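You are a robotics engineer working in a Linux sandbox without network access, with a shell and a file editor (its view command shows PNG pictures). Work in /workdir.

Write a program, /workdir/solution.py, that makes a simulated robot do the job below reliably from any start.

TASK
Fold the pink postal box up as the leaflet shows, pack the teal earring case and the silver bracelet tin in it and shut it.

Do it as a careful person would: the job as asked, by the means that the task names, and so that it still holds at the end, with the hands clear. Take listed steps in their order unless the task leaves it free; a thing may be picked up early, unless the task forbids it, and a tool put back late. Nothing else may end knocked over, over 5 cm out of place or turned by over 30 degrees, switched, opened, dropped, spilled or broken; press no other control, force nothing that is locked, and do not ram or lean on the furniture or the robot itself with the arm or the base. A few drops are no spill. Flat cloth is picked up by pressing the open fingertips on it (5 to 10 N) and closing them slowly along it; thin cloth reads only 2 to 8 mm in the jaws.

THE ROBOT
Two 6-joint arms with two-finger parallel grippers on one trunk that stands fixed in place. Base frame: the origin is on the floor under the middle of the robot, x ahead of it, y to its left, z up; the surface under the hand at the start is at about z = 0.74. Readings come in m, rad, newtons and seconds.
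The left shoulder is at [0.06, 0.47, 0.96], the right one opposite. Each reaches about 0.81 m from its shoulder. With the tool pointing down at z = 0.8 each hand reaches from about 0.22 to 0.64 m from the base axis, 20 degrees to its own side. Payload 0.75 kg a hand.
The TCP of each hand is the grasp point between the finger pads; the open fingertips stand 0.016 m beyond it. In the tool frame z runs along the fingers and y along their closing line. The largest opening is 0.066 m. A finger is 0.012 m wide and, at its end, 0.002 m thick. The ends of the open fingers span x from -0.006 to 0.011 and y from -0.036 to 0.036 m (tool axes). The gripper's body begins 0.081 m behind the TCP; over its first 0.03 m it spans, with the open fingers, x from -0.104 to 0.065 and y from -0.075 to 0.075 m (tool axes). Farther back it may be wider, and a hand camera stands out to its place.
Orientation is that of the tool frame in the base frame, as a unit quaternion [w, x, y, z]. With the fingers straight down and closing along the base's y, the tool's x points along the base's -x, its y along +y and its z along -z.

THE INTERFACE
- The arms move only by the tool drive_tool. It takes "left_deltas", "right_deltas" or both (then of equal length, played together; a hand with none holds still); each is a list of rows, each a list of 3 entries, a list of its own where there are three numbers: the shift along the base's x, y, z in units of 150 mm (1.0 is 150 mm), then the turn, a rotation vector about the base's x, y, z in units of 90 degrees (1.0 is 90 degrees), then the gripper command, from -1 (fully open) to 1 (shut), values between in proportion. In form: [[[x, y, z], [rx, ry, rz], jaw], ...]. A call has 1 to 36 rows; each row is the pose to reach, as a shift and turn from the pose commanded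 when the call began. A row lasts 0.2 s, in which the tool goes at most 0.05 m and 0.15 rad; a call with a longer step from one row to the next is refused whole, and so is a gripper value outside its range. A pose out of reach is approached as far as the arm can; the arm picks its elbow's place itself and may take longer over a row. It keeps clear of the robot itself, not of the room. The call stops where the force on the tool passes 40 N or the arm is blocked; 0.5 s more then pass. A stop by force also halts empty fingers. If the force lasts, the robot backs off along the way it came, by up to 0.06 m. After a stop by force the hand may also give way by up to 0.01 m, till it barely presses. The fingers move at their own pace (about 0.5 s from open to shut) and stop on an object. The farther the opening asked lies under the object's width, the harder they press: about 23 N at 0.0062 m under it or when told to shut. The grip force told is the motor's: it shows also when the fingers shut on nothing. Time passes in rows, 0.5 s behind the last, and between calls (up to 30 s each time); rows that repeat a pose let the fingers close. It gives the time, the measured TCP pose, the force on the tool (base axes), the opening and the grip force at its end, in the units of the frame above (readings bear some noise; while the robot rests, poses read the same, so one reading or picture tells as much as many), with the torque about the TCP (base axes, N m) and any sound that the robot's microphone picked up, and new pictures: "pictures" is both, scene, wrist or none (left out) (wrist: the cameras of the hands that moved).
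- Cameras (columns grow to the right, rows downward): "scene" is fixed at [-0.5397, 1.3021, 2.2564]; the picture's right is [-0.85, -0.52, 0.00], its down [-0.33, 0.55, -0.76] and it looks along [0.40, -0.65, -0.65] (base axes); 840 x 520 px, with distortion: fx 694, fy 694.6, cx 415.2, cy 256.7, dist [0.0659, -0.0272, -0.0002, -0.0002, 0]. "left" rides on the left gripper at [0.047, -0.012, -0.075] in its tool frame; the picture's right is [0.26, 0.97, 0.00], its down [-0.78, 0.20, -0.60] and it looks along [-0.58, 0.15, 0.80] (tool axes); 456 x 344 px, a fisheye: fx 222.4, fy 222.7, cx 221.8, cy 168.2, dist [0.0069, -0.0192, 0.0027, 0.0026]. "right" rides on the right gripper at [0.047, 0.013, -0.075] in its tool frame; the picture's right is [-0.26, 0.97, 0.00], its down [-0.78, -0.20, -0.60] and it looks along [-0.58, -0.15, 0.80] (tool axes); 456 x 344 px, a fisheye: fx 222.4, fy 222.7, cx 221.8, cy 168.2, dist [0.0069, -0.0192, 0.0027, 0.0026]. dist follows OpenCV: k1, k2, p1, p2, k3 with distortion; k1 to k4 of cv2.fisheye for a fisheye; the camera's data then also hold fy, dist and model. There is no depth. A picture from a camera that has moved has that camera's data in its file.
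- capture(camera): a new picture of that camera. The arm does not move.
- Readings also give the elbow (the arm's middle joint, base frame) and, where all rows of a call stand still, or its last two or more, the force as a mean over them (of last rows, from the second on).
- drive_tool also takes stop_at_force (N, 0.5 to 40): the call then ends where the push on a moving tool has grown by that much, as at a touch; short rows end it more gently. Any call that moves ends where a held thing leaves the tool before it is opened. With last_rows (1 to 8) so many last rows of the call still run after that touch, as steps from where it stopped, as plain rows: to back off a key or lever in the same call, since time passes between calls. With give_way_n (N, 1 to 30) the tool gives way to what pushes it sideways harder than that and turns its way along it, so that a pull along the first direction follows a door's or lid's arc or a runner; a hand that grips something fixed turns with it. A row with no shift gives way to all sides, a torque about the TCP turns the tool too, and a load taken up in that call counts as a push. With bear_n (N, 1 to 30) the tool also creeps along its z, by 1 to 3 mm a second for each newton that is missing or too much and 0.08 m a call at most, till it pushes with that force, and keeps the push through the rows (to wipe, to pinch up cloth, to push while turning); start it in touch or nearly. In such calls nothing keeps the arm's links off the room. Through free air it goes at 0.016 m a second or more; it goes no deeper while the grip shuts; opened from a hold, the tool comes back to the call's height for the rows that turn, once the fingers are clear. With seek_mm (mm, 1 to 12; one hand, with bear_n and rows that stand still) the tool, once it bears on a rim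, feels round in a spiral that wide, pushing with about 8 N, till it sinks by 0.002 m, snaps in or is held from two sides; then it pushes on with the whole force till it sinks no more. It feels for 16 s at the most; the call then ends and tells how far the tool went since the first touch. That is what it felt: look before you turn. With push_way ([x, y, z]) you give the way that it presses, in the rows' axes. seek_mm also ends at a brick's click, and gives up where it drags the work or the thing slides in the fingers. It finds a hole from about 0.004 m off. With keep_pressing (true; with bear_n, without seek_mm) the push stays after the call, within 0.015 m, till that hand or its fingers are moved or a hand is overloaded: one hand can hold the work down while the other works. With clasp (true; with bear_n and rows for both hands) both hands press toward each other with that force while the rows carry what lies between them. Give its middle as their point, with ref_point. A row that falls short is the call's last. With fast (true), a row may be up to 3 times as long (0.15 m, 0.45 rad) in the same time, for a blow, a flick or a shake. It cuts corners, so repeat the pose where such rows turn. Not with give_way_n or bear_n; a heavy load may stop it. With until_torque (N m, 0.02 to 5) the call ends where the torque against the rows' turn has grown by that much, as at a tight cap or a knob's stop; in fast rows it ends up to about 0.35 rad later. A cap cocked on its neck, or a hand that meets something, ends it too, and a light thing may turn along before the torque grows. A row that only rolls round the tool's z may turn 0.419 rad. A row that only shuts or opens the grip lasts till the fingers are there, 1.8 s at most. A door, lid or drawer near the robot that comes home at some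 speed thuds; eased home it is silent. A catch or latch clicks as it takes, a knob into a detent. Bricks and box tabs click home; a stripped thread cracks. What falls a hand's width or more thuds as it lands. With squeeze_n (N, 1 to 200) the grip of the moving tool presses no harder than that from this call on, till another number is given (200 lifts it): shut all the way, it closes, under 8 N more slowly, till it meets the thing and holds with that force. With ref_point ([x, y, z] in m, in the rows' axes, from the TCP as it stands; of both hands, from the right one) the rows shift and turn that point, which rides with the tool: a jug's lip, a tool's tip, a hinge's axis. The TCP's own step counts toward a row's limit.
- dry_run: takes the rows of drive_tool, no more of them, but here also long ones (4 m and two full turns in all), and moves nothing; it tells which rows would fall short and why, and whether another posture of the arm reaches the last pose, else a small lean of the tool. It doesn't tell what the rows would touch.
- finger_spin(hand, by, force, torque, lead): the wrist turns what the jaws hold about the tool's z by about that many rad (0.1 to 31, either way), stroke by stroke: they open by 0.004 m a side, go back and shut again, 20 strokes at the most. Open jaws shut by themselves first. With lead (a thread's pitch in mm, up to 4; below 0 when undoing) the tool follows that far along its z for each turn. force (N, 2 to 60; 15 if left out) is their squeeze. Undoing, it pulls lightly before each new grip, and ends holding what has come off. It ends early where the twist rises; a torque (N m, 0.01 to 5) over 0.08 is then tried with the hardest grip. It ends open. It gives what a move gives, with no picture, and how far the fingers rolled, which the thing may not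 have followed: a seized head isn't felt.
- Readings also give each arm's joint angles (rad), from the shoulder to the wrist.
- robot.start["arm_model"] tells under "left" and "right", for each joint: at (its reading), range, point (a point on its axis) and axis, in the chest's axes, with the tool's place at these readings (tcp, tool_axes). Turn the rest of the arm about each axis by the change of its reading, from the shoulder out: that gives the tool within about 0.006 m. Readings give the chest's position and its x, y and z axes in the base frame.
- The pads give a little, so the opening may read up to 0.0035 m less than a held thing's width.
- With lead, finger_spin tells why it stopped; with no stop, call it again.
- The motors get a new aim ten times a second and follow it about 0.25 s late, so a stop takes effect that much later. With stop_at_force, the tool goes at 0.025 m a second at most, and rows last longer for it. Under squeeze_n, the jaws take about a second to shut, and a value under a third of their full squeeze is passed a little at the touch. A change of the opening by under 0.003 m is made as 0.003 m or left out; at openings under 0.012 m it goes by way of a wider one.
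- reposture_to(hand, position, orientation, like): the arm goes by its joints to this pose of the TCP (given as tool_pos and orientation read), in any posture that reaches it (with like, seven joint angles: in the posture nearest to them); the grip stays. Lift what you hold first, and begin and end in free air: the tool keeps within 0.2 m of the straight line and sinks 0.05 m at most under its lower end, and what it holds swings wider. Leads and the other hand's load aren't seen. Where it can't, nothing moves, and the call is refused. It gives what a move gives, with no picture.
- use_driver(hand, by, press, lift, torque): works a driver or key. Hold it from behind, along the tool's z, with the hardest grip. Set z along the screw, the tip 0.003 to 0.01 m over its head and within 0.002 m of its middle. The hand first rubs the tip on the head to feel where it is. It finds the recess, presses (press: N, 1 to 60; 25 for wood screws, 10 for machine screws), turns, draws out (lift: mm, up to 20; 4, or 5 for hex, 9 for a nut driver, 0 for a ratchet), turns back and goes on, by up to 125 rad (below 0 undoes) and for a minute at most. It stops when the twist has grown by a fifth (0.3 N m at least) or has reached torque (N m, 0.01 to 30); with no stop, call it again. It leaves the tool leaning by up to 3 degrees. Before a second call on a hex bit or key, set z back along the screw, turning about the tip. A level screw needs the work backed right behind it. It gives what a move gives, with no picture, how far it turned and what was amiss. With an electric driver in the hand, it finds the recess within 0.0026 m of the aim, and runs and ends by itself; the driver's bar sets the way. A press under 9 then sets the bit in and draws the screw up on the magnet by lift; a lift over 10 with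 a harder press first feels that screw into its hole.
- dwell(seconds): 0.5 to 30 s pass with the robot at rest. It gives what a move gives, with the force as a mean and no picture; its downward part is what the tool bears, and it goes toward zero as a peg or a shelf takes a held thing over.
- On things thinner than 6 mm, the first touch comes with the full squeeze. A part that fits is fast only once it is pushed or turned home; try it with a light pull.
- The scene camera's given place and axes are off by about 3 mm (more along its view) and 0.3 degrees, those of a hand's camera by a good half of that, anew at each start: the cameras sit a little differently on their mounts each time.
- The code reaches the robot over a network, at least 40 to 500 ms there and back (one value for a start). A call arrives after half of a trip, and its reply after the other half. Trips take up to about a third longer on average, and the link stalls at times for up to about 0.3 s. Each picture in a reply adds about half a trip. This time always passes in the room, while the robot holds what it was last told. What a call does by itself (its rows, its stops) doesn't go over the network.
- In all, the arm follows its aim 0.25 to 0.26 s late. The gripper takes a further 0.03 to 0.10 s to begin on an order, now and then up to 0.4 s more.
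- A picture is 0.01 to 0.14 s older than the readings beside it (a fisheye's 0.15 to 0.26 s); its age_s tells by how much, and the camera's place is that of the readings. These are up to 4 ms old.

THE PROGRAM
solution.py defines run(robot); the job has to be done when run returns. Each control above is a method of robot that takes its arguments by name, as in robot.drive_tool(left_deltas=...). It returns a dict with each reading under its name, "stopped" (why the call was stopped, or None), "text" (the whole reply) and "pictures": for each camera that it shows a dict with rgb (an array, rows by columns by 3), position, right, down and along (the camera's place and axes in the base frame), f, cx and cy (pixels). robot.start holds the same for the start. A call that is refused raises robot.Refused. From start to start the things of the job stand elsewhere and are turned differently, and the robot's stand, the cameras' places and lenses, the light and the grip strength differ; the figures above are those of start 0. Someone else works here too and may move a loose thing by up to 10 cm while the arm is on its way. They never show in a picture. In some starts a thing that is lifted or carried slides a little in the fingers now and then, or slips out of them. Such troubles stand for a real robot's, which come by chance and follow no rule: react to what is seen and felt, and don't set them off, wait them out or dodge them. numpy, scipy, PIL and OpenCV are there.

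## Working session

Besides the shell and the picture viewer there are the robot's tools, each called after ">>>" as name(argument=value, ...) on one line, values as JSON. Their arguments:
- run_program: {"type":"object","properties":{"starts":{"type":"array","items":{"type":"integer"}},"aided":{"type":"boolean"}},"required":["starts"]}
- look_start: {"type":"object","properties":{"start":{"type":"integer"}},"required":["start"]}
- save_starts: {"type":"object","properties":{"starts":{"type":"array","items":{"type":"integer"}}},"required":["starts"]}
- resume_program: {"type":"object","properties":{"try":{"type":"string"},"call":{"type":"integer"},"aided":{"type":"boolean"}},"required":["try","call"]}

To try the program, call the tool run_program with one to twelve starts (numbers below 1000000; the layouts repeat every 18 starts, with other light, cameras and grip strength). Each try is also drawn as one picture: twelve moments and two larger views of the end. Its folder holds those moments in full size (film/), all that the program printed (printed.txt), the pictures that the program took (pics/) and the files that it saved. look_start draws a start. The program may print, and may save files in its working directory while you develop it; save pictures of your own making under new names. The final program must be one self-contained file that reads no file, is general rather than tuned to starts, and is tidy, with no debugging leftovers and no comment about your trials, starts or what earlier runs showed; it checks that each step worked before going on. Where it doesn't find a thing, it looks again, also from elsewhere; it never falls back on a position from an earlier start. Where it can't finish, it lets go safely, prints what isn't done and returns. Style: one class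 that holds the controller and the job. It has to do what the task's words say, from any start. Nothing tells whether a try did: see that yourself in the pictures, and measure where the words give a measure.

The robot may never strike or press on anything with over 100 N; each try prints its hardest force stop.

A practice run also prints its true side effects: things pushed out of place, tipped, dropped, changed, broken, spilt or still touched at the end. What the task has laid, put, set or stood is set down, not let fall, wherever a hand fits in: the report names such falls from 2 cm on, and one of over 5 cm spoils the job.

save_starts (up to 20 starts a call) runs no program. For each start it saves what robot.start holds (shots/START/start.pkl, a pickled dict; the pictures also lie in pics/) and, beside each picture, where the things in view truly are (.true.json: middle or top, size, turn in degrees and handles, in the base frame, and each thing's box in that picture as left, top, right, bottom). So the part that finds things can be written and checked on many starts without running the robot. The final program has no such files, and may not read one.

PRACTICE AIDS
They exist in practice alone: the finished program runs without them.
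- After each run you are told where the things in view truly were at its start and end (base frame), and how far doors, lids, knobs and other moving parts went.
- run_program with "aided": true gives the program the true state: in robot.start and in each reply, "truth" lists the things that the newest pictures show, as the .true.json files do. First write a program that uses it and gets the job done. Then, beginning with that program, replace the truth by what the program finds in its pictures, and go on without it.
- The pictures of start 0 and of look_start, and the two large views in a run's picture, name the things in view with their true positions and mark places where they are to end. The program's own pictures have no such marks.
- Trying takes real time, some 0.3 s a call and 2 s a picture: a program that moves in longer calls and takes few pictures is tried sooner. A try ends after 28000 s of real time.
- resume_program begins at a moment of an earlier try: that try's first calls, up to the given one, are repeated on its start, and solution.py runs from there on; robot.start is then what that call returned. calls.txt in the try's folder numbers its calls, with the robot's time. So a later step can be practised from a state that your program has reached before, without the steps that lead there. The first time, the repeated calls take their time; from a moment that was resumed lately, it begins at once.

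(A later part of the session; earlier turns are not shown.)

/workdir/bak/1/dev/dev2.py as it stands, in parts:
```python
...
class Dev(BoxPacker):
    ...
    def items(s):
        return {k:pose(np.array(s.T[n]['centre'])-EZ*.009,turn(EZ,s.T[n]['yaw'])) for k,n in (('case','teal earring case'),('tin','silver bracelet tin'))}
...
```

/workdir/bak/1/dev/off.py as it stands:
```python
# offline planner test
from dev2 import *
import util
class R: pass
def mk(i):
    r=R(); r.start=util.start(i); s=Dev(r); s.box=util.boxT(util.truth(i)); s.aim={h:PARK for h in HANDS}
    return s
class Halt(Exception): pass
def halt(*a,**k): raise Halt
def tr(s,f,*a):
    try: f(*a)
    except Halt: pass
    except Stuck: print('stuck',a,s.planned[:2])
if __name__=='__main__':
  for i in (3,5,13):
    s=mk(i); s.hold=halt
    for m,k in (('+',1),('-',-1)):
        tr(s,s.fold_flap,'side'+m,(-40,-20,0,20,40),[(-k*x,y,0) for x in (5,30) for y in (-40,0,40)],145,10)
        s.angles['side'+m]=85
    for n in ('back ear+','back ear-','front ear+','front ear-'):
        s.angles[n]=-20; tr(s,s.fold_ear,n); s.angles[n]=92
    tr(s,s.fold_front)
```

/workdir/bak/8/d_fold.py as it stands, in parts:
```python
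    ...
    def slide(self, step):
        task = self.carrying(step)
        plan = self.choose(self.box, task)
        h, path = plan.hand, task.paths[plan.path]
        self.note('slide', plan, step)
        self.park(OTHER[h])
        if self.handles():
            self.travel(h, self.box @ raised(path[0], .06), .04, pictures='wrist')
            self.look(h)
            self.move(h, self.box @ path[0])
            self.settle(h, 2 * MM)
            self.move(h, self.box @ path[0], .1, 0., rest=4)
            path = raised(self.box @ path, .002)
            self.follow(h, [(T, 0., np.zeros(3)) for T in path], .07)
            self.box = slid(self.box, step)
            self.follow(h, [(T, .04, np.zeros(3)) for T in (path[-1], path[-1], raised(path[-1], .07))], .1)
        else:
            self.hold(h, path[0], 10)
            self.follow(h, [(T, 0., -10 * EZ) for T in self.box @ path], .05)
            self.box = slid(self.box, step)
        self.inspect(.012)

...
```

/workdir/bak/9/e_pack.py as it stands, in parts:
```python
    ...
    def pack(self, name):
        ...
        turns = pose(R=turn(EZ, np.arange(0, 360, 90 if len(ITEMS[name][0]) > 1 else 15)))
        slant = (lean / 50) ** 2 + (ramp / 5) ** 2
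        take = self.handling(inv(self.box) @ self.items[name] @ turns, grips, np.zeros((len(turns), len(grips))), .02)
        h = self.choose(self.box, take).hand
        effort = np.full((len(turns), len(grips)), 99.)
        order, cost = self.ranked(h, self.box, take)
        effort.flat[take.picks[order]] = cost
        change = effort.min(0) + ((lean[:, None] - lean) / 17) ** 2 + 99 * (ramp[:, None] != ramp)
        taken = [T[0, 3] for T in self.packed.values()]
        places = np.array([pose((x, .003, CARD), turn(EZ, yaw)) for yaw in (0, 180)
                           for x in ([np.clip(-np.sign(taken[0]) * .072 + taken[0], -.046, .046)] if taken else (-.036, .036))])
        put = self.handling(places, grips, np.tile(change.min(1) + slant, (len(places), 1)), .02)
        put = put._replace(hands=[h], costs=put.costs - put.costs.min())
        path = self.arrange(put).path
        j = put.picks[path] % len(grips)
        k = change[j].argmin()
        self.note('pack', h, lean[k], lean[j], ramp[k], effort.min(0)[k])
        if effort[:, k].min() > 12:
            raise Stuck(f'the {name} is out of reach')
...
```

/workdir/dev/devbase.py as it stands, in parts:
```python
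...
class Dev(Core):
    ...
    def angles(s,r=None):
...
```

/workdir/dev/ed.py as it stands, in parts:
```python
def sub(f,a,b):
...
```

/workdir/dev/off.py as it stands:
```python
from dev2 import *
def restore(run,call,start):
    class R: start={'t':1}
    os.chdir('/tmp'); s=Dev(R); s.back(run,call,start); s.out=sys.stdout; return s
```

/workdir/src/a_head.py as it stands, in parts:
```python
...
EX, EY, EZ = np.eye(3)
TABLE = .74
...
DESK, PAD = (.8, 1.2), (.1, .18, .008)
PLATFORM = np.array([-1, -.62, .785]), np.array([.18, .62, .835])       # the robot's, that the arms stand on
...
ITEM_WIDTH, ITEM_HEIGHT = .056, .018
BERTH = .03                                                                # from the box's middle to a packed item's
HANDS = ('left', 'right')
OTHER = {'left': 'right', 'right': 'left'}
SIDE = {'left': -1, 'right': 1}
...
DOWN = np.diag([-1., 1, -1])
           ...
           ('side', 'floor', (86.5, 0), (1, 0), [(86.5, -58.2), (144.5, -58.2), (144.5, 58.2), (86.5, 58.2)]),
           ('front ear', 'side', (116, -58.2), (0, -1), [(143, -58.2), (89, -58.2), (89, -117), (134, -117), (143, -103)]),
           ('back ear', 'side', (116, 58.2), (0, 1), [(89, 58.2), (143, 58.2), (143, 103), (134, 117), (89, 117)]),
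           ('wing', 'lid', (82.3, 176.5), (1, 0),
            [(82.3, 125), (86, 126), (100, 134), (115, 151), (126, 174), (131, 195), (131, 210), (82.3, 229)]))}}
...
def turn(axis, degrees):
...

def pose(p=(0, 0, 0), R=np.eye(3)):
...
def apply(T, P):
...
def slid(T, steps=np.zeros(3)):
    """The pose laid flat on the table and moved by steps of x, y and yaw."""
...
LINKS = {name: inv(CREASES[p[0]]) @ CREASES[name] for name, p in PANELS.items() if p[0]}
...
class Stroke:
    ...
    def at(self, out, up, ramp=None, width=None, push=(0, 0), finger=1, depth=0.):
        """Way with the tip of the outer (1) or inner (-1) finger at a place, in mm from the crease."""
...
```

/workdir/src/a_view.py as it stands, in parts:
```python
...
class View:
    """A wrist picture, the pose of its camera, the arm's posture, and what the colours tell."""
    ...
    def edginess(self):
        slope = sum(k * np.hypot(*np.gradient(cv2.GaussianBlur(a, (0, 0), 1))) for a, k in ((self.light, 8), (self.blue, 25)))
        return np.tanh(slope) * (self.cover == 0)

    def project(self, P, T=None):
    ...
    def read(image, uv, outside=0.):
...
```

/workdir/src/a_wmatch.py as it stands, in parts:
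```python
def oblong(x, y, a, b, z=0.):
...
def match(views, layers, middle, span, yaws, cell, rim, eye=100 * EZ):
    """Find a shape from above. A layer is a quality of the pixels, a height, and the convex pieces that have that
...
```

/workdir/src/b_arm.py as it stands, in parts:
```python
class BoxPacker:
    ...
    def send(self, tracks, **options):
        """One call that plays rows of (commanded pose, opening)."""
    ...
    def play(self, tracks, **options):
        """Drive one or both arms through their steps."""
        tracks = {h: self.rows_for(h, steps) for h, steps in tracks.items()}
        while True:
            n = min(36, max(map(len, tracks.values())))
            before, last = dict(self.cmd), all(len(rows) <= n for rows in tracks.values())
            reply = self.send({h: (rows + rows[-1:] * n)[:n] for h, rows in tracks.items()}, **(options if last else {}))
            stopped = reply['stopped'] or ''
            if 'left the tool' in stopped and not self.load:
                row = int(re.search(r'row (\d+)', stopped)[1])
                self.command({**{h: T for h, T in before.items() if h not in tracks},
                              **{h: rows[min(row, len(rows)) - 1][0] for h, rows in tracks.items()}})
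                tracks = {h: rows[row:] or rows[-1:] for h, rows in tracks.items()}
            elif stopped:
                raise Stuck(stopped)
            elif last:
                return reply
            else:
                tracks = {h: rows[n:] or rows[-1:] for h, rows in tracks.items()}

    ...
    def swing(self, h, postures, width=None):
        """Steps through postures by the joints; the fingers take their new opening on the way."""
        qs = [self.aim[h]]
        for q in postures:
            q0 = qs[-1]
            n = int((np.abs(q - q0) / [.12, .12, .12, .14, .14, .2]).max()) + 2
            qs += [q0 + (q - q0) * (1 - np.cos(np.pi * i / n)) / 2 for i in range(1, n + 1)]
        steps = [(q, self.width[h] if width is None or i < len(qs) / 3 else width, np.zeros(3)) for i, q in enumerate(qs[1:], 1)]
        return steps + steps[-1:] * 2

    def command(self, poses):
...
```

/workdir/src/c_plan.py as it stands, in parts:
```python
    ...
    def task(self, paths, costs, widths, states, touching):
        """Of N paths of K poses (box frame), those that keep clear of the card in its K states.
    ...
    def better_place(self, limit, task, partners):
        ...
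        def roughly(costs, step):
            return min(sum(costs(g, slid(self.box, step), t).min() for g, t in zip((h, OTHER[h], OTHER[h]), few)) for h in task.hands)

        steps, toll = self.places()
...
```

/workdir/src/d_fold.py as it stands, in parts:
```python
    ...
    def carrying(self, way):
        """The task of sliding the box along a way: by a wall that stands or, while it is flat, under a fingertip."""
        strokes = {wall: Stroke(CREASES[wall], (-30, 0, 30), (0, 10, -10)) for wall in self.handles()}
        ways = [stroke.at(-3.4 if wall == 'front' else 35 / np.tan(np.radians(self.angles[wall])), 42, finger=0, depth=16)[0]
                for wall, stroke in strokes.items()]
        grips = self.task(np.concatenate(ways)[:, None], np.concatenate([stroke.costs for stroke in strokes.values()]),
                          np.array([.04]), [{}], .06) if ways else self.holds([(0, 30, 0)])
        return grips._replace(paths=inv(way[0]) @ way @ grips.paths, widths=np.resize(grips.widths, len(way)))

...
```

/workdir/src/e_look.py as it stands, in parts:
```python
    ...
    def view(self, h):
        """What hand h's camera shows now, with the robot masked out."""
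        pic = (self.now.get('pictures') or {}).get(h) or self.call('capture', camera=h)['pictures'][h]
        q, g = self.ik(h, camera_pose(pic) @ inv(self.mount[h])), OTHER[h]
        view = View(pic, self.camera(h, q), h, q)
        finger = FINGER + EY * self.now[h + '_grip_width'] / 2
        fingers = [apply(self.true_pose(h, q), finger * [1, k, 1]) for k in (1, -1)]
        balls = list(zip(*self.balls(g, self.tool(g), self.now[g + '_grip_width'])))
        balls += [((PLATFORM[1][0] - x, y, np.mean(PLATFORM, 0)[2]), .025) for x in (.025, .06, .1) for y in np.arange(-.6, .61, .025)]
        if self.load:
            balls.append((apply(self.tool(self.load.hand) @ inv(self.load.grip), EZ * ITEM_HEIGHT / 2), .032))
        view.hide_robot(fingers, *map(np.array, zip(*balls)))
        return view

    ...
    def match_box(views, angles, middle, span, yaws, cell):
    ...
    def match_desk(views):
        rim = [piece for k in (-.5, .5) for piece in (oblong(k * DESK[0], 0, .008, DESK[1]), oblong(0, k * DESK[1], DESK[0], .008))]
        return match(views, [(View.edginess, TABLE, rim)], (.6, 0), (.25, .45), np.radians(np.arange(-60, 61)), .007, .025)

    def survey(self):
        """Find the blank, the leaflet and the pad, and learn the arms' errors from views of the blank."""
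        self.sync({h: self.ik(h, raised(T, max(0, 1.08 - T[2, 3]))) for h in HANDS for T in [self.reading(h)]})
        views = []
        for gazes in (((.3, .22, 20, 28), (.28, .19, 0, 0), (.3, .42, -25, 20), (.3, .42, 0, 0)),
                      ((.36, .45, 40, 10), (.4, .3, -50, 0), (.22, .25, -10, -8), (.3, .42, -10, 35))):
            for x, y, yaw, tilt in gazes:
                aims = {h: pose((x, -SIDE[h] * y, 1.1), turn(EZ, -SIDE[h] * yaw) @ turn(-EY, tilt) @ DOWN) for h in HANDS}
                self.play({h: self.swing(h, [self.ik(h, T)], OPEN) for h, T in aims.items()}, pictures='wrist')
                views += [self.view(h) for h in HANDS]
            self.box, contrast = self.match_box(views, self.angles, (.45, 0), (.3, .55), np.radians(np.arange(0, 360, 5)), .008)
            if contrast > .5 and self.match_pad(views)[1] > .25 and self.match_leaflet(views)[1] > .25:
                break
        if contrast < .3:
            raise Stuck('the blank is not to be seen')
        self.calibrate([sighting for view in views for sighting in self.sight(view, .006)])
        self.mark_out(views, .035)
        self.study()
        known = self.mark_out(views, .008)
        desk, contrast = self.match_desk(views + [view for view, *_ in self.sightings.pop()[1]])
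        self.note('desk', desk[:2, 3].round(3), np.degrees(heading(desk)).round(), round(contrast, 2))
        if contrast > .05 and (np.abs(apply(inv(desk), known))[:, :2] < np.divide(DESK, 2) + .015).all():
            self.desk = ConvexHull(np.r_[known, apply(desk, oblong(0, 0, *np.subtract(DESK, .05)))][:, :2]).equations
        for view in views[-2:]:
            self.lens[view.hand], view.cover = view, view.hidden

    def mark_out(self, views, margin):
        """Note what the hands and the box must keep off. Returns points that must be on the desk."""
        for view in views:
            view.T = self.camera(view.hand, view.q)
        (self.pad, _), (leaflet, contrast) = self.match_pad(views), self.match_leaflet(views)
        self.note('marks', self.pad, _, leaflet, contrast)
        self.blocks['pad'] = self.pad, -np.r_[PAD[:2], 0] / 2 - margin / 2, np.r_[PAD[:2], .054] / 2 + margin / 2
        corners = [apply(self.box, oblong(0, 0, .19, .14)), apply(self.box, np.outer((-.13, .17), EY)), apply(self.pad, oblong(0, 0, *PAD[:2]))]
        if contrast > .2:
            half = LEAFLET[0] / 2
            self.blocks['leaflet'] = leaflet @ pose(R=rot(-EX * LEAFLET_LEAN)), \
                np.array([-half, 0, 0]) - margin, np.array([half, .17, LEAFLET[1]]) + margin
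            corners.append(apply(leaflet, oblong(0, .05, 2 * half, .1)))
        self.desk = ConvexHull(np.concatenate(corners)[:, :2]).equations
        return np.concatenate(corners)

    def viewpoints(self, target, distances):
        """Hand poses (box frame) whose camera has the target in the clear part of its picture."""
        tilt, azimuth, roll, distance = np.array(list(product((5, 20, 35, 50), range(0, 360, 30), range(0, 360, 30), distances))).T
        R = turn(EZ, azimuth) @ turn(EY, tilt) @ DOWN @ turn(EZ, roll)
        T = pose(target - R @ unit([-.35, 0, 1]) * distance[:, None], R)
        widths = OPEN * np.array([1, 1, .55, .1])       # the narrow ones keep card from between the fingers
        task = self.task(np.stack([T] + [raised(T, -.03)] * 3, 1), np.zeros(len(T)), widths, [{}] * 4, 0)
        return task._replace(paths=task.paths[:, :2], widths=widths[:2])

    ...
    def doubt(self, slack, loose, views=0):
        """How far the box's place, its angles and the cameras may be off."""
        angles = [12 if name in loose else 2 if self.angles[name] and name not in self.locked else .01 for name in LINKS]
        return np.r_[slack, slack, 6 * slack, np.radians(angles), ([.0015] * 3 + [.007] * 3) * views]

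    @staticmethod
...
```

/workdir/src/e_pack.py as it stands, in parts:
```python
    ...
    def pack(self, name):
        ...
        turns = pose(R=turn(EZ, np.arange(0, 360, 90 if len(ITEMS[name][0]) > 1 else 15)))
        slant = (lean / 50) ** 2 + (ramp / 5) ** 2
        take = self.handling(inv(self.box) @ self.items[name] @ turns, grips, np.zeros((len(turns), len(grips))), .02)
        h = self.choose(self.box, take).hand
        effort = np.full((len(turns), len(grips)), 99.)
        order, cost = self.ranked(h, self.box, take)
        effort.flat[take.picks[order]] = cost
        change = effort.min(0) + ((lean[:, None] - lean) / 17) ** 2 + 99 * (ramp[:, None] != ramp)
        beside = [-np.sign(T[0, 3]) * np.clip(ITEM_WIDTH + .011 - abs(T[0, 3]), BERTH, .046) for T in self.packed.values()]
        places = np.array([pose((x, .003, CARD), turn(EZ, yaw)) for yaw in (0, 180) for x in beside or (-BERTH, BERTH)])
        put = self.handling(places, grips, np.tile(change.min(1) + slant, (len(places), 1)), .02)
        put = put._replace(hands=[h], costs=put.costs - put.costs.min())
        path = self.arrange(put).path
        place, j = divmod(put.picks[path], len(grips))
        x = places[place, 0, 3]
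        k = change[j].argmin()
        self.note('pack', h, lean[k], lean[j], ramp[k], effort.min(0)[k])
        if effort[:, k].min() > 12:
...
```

```bash
cd /workdir; cat > /tmp/x.py <<'EOF'
from ed import sub
sub('a_head.py', """           ('front ear', 'side', (116, -58.2), (0, -1), [(143, -58.2), (89, -58.2), (89, -117), (134, -117), (143, -103)]),
""", """           ('front ear', 'side', (116, -58.2), (0, -1),
            [(143, -58.2), (89, -58.2), (89, -117), (134, -117), (143, -103)]),
""")
sub('a_view.py', """        slope = sum(k * np.hypot(*np.gradient(cv2.GaussianBlur(a, (0, 0), 1))) for a, k in ((self.light, 8), (self.blue, 25)))
        return np.tanh(slope) * (self.cover == 0)
""", """        light, blue = (np.hypot(*np.gradient(cv2.GaussianBlur(a, (0, 0), 1))) for a in (self.light, self.blue))
        return np.tanh(8 * light + 25 * blue) * (self.cover == 0)
""")
sub('b_arm.py', """            reply = self.send({h: (rows + rows[-1:] * n)[:n] for h, rows in tracks.items()}, **(options if last else {}))
""", """            part = {h: (rows + rows[-1:] * n)[:n] for h, rows in tracks.items()}
            reply = self.send(part, **(options if last else {}))
""")
sub('b_arm.py', """        steps = [(q, self.width[h] if width is None or i < len(qs) / 3 else width, np.zeros(3)) for i, q in enumerate(qs[1:], 1)]
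""", """        steps = [(q, self.width[h] if width is None or i < len(qs) / 3 else width, np.zeros(3))
                 for i, q in enumerate(qs[1:], 1)]
""")
sub('c_plan.py', """            return min(sum(costs(g, slid(self.box, step), t).min() for g, t in zip((h, OTHER[h], OTHER[h]), few)) for h in task.hands)
""", """            box = slid(self.box, step)
            return min(sum(costs(g, box, t).min() for g, t in zip((h, OTHER[h], OTHER[h]), few)) for h in task.hands)
""")
sub('d_fold.py', """        ways = [stroke.at(-3.4 if wall == 'front' else 35 / np.tan(np.radians(self.angles[wall])), 42, finger=0, depth=16)[0]
                for wall, stroke in strokes.items()]
""", """        out = {wall: -3.4 if wall == 'front' else 35 / np.tan(np.radians(self.angles[wall])) for wall in strokes}
        ways = [stroke.at(out[wall], 42, finger=0, depth=16)[0] for wall, stroke in strokes.items()]
""")
sub('e_look.py', """        balls += [((PLATFORM[1][0] - x, y, np.mean(PLATFORM, 0)[2]), .025) for x in (.025, .06, .1) for y in np.arange(-.6, .61, .025)]
""", """        balls += [((PLATFORM[1][0] - x, y, np.mean(PLATFORM, 0)[2]), .025)
                  for x in (.025, .06, .1) for y in np.arange(-.6, .61, .025)]
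""")
sub('e_look.py', """        rim = [piece for k in (-.5, .5) for piece in (oblong(k * DESK[0], 0, .008, DESK[1]), oblong(0, k * DESK[1], DESK[0], .008))]
        return match(views, [(View.edginess, TABLE, rim)], (.6, 0), (.25, .45), np.radians(np.arange(-60, 61)), .007, .025)
""", """        rim = [oblong(k * DESK[0], 0, .008, DESK[1]) for k in (-.5, .5)]
        rim += [oblong(0, k * DESK[1], DESK[0], .008) for k in (-.5, .5)]
        yaws = np.radians(np.arange(-60, 61))
        return match(views, [(View.edginess, TABLE, rim)], (.6, 0), (.25, .45), yaws, .007, .025)
""")
sub('e_look.py', """                aims = {h: pose((x, -SIDE[h] * y, 1.1), turn(EZ, -SIDE[h] * yaw) @ turn(-EY, tilt) @ DOWN) for h in HANDS}
""", """                aims = {h: pose((x, -s * y, 1.1), turn(EZ, -s * yaw) @ turn(-EY, tilt) @ DOWN) for h, s in SIDE.items()}
""")
sub('e_look.py', """            self.box, contrast = self.match_box(views, self.angles, (.45, 0), (.3, .55), np.radians(np.arange(0, 360, 5)), .008)
""", """            yaws = np.radians(np.arange(0, 360, 5))
            self.box, contrast = self.match_box(views, self.angles, (.45, 0), (.3, .55), yaws, .008)
""")
sub('e_look.py', """        corners = [apply(self.box, oblong(0, 0, .19, .14)), apply(self.box, np.outer((-.13, .17), EY)), apply(self.pad, oblong(0, 0, *PAD[:2]))]
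""", """        corners = [apply(self.box, oblong(0, 0, .19, .14)), apply(self.box, np.outer((-.13, .17), EY)),
                   apply(self.pad, oblong(0, 0, *PAD[:2]))]
""")
sub('e_look.py', """        tilt, azimuth, roll, distance = np.array(list(product((5, 20, 35, 50), range(0, 360, 30), range(0, 360, 30), distances))).T
""", """        around = range(0, 360, 30)
        tilt, azimuth, roll, distance = np.array(list(product((5, 20, 35, 50), around, around, distances))).T
""")
sub('e_look.py', """        angles = [12 if name in loose else 2 if self.angles[name] and name not in self.locked else .01 for name in LINKS]
""", """        angles = [12 if name in loose else 2 if self.angles[name] and name not in self.locked else .01
                  for name in LINKS]
""")
sub('e_pack.py', """        beside = [-np.sign(T[0, 3]) * np.clip(ITEM_WIDTH + .011 - abs(T[0, 3]), BERTH, .046) for T in self.packed.values()]
""", """        taken = [T[0, 3] for T in self.packed.values()]
        beside = [-np.sign(x) * np.clip(ITEM_WIDTH + .011 - abs(x), BERTH, .046) for x in taken]
""")
EOF
PYTHONPATH=dev python3 /tmp/x.py; python3 dev/assemble.py /tmp/s.py; grep -n '.\{121,\}' /tmp/s.py; python3 -m pyflakes /tmp/s.py 2>&1 | head; python3 -m pycodestyle --max-line-length=120 /tmp/s.py 2>&1 | head; cat dev/dev_solution.py; cat dev/pl.py; grep -n '^==' runs/101_start42*/detail.txt
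```

```text
1834 lines
python3.13: No module named pyflakes
python3.13: No module named pycodestyle
import sys; sys.path.insert(0,'/workdir/dev')
from dev2 import *
def job(s):
    s.quiet=True; s.work()
def run(robot): main(robot,job)
# pl.py run,start,call,step ... : plan a step offline (slides are assumed to work)
from off import *
class Done(Exception): pass
for a in sys.argv[1:]:
    run,st,call,k=map(int,a.split(',')); s=restore(run,call,st); s.mishaps={h:[] for h in HANDS}; t=time.time()
    def slide(way,s=s): step=gap(way[-1],way[0])[[0,1,5]]; print('  slide',fmt(step[:2],2),round(np.degrees(step[2])),'bow',fmt((way[4]-(way[0]+way[-1])/2)[:2,3],2),end=';'); s.box=way[-1]
    def stop(*a,**k): raise Done
    s.slide=slide; s.hold=s.travel=s.park=stop; s.p=lambda *a:print(*a,end=' ')
    print(a,end=' ')
    try: list(s.steps())[k][2]()
    except Done: pass
    except Stuck as e: print('STUCK',e,end='')
    print(f'[{time.time()-t:.0f}s]')
30:== raising a side #24 t=119 real=60
41:== raising a side #50 t=183 real=97
56:== turning an ear in #86 t=285 real=192
75:== turning an ear in #118 t=378 real=262
85:== turning an ear in #153 t=485 real=324
94:== turning an ear in #186 t=586 real=380
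100:== turning an ear in #208 t=649 real=418
106:== lifting the inner wall #230 t=716 real=455
114:== locking the inner wall #248 t=766 real=478
128:== locking the inner wall #288 t=840 real=523
138:== raising a wing #329 t=933 real=568
154:== raising a wing #380 t=1059 real=651
170:== raising the flap #418 t=1175 real=737
183:== raising the back wall #441 t=1245 real=786
192:== packing the earring case #469 t=1328 real=829
203:== packing the bracelet tin #493 t=1403 real=856
214:== packing the bracelet tin #509 t=1453 real=874
223:== shutting the lid #532 t=1518 real=900
```

```bash
cd /workdir; cat > /tmp/unused.py <<'EOF'
import ast,sys,builtins,collections
src=open(sys.argv[1]).read(); t=ast.parse(src)
# module-level names & methods unused
names=collections.Counter(); attrs=collections.Counter()
for n in ast.walk(t):
    if isinstance(n,ast.Name) and isinstance(n.ctx,ast.Load): names[n.id]+=1
    if isinstance(n,ast.Attribute) and isinstance(n.ctx,ast.Load): attrs[n.attr]+=1
glob=set(dir(builtins))
for n in t.body:
    ds=[]
    if isinstance(n,(ast.FunctionDef,ast.ClassDef)): ds=[n.name]
    elif isinstance(n,ast.Assign): ds=[x.id for tg in n.targets for x in ast.walk(tg) if isinstance(x,ast.Name)]
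    elif isinstance(n,(ast.Import,ast.ImportFrom)): ds=[a.asname or a.name for a in n.names]
    glob|=set(ds)
    for d in ds:
        if not names[d]: print('unused global',d)
    if isinstance(n,ast.ClassDef):
        for m in n.body:
            if isinstance(m,ast.FunctionDef) and not attrs[m.name]: print('unused method',m.name)
for n in ast.walk(t):
    if isinstance(n,ast.Attribute) and isinstance(n.ctx,ast.Store) and not attrs[n.attr]: print('unused attr',n.attr)
def funcs(b):
    for n in b:
        if isinstance(n,ast.FunctionDef): yield n
        if isinstance(n,ast.ClassDef): yield from funcs(n.body)
for f in funcs(t.body):
    st={x.id for x in ast.walk(f) if isinstance(x,ast.Name) and isinstance(x.ctx,ast.Store)}|{x.arg for x in ast.walk(f) if isinstance(x,ast.arg)}|{x.name for x in ast.walk(f) if isinstance(x,(ast.FunctionDef,ast.ExceptHandler)) and x is not f and x.name}
    ld={x.id for x in ast.walk(f) if isinstance(x,ast.Name) and isinstance(x.ctx,ast.Load)}
    for u in st-ld-{'_','self'}: print('unused local',f.name,u)
    for u in ld-st-glob: print('UNDEFINED',f.name,u)
meth={m.name for n in t.body if isinstance(n,ast.ClassDef) for m in n.body if isinstance(m,ast.FunctionDef)}
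stored={n.attr for n in ast.walk(t) if isinstance(n,ast.Attribute) and isinstance(n.ctx,ast.Store)}
for n in ast.walk(t):
    if isinstance(n,ast.Attribute) and isinstance(n.value,ast.Name) and n.value.id=='self' and n.attr not in meth|stored: print('UNDEF ATTR',n.attr,n.lineno)
EOF
python3 /tmp/unused.py /tmp/s.py; cp /tmp/unused.py dev/unused.py; cd dev; timeout 550 python3 pl.py 101,42,24,0 101,42,86,2 101,42,230,6 101,42,248,7 101,42,329,8 101,42,418,10 101,42,441,11 101,42,532,14
```

```text
unused method __init__
unused method __init__
unused method __init__
unused global run
101,42,24,0 plan left 1.7 at 0.30,0.16,224   stroke 0,17,0,-1 hold 55,19 z -0.1,-0.7,-0.7 [1s]
101,42,86,2   slide -0.00,-0.06 -84 bow 0.00,0.00;plan left 0.3 at 0.36,0.13,54   stroke 0,0,8,-1 hold -25,-29 z 0.3,0.2,-0.9 [7s]
101,42,230,6 plan right 0.2 at 0.44,-0.03,327   stroke 0,10,15,-1 hold -0,25 z 0.2,-0.1,-1.0 [0s]
101,42,248,7 plan right 1.8 at 0.44,-0.02,327   stroke 30,0,20,-1 hold 0,34 z 0.1,-0.6,-0.8 [1s]
101,42,329,8   slide -0.00,-0.00 48 bow 0.00,0.00;plan left 0.3 at 0.43,-0.02,15   stroke 20,10,15,-1 hold -49,140 z 0.2,0.3,-0.9 [8s]
101,42,418,10 plan right 3.9 at 0.31,0.11,217   stroke -30,17,-15,-1 hold -30,136 z 0.3,0.2,-0.9 [12s]
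101,42,441,11   slide -0.00,-0.03 0 bow 0.00,0.00;plan right 0.3 at 0.31,0.09,214   stroke -20,0,-12,-1 hold -30,-10 z 0.2,0.1,-1.0 [3s]
101,42,532,14 plan right 0.6 at 0.31,0.09,214 shut #532 right [15.  0.  0. -1.] [-15.   0. -30.   1.] [0s]
```

```bash
cd /workdir; mkdir -p bak/12; cp src/*.py bak/12/; cp dev/dev_solution.py solution.py; cat dev/dev2.py | head -80; nproc
```

```text
import sys, pickle, os, glob, time, copy
SRC=''.join(open(f).read() for f in sorted(glob.glob('/workdir/src/[a-y]_*.py')))
_p=f'/tmp/_all_{os.getpid()}.py'; open(_p,'w').write(SRC)
exec(compile(SRC,_p,'exec'))
sys.path.insert(0,'/workdir/dev')
np.set_printoptions(suppress=True,precision=3,linewidth=200)
TN={'back wall':'back','front wall':'front','left side':'side-','right side':'side+','wall top':'top','inner wall':'inner','left back ear':'back ear-','right back ear':'back ear+','left front ear':'front ear-','right front ear':'front ear+','lid':'lid','lid flap':'flap','left lid wing':'wing-','right lid wing':'wing+'}
AB={'back ear-':'eB-','back ear+':'eB+','front ear-':'eF-','front ear+':'eF+','side-':'s-','side+':'s+','wing-':'w-','wing+':'w+'}
def flat_pose(x,y,yaw): return pose((x,y,TABLE),rot(EZ*yaw))
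def fmt(v,n=0): return ','.join(f'{x:.{n}f}' for x in v)
class Dev(BoxPacker):
    """truth is only printed, never used"""
    quiet=True; tpose=None; stepno=0
    def __init__(s,robot):
        s.log=[('start',{},robot.start,None)]; s.ncall=0; s.states={}; s.fits=[]; s.shown={}; s.t0=time.time()
        if robot.start.get('t',1)==0: super().__init__(robot)
        else: s.robot=robot; s.now=robot.start
        s.T={}; s.tang={}; s.upd(robot.start); s.out=open('detail.txt','w')
    def p(s,*a): print(*a,file=s.out,flush=True)
    def upd(s,r):
        if r.get('truth'):
            s.seen={}
            for t in r['truth']:
                n=t['name'].replace('pink postal box','').strip(); s.T[n]=t
                if n in TN: s.tang[TN[n]]=t['now']; s.seen[TN[n]]=t
            if len(s.seen)>=3: s.tpose=s.fitbox()
    def titems(s):
        return {k:pose(np.array(s.T[n]['centre'])-EZ*.009,turn(EZ,s.T[n]['yaw'])) for k,n in (('case','teal earring case'),('tin','silver bracelet tin'))}
    def fitbox(s):
        F=panel_frames(s.tang); A=np.array([F[n][:3,3] for n in s.seen]); B=np.array([t['pivot'] for t in s.seen.values()])
        a,b=A.mean(0),B.mean(0); A=A-a; B=B-b
        yaw=np.arctan2((A[:,0]*B[:,1]-A[:,1]*B[:,0]).sum(),(A[:,:2]*B[:,:2]).sum())
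        p=b-rot(EZ*yaw)@a
        return flat_pose(p[0],p[1],yaw)
    def call(s,name,**k):
        r=super().call(name,**k); s.ncall+=1; s.upd(r)
        for l in r.get('text','').split('\n'):
            if l and "stops so far" not in l and not l.startswith(('left_','right_','chest','t:','left joints','right joints')) and name!='capture': s.p('   >>',s.ncall,l[:150])
        s.log.append((name,{},{k:v for k,v in r.items() if k not in('pictures','truth')},dict(cmd=dict(s.cmd),tool={h:s.tool(h) for h in HANDS},box=s.box,tpose=s.tpose,tang=dict(s.tang),angles=dict(s.angles),n=s.ncall)))
        return r
    def save(s):
        s.states[s.ncall]=pickle.dumps({k:v for k,v in s.__dict__.items() if k not in('robot','log','states','sightings','lens','out','fits','t0')})
    def back(s,run,call,start=None):
        f=glob.glob(f'/workdir/runs/{run:03d}_start'+('*' if start is None else str(start)))[0]
        st=pickle.load(open(f+'/states.pkl','rb')); s.__dict__.update(pickle.loads(st[call])); s.now={k:v for k,v in s.now.items() if k!='pictures'}
        s.lens={h:s.unpack(v) for h,v in st['lens'].items()}; s.sightings=[]; s.__dict__.setdefault('packed',{}); s.bounds=np.maximum(s.limits[:, 0] + .02, [-9, -9, BEND + .3, -9, .15, -9]), s.limits[:, 1] - .02; s.__dict__.setdefault('mishaps',{h:[] for h in HANDS}); s.__dict__.setdefault('former',dict(s.angles)); s.__dict__.setdefault('locked',{n:89.6 for n in LINKS if n.startswith(('front','top','inner','side')) and s.clicks>1}); s.angles.update(s.locked)
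        for v in s.lens.values(): v.cover=v.hidden
    def auto(s,*cands):
        t=s.now['t']
        for run,start,call in cands:
            st=pickle.load(open(glob.glob(f'/workdir/runs/{run:03d}_start{start}')[0]+'/states.pkl','rb'))
            if abs(pickle.loads(st[call])['now']['t']-t)<1.5 and np.allclose(pickle.loads(st[call])['now']['left_tool_pos'],s.now['left_tool_pos'],atol=2e-3): return s.back(run,call,start)
        raise Exception(f'no state at t={t}')
    @staticmethod
    def pack_view(v): return (v.pic,v.T,v.hand,v.q,v.hidden)
    @staticmethod
    def unpack(p):
        v=View(*p[:4]); v.hidden=p[4]; v.cover|=v.hidden; return v
    def dump(s):
        for e in s.log[1:]: e[2].pop('pictures',None); e[2].pop('truth',None)
        s.states['lens']={h:s.pack_view(v) for h,v in s.lens.items()}
        pickle.dump((s.log,s.mount),open('log.pkl','wb')); pickle.dump(s.states,open('states.pkl','wb')); pickle.dump(s.fits,open('fits.pkl','wb'))
    def perr(s,B):
        if s.tpose is None: return ''
        d=gap(inv(s.tpose)@B,np.eye(4)); return f'{fmt(d[:3]*1e3)},{np.degrees(d[5]):.1f}'
    def note(s,what,*a):
        n=f'#{s.ncall}'
        if what=='step': s.save(); s.p(f'== {a[0]} {n} t={s.now["t"]:.0f} real={time.time()-s.t0:.0f}')
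        elif what=='plan': s.p(f'plan {a[0].hand} {a[0].cost:.1f} at {fmt(s.box[:2,3],2)},{np.degrees(heading(s.box))%360:.0f}')
        elif what=='stroke': s.p(f'  stroke {fmt(a[0])} hold {fmt(apply(a[1],EZ*TIP)[:2]*1e3)} z {fmt(a[1][:3,2],1)}')
        elif what=='slide': s.p(f'slide {n} {a[0].hand} {a[0].cost:.1f} by {fmt(a[1][:2],2)},{np.degrees(a[1][2]):.0f}')
        elif what=='route':
            if a[0]>1.5: s.p(f'  route {n} cost {a[0]:.1f} lack {fmt(a[1]*1e3)}')
        elif what=='sight': s.p(f'  sight {a[0].hand[0]} {a[1].share:.2f} {a[1].count}'); s.fits.append(dict(what=what,n=s.ncall,views=[s.pack_view(a[0])],fit=a[1]._asdict(),tpose=s.tpose,tang=dict(s.tang)))
        elif what=='still': s.p('still',np.array(a[0])*1e3,''.join(a[1]))
        elif what=='calib': s.p(f'calib {n} rms {np.sqrt(np.mean(a[0]**2)):.2f} box {s.perr(s.box)}',*[h[0]+' '+fmt(np.degrees(s.calib[h][:6]),1) for h in HANDS])
        elif what=='marks': s.p(f'pad {fmt(a[0][:2,3],3)} {a[1]:.2f} leaflet {fmt(a[2][:2,3],3)},{np.degrees(heading(a[2])):.0f} {a[3]:.2f}')
        elif what in('look','inspect'):
            V,f=a; B=V[0].T@inv(f.cameras[0])@f.box if what=='look' else f.box
            ang=' '.join(f'{AB.get(k,k)}={v:.0f}'+(f'({s.tang[k]:.0f})' if k in s.tang else '')+('!' if abs(v-s.tang.get(k,v))>4 else '') for k,v in f.angles.items() if k in s.loose or what=='inspect' and abs(v-s.tang.get(k,v))>2.5)
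2
```

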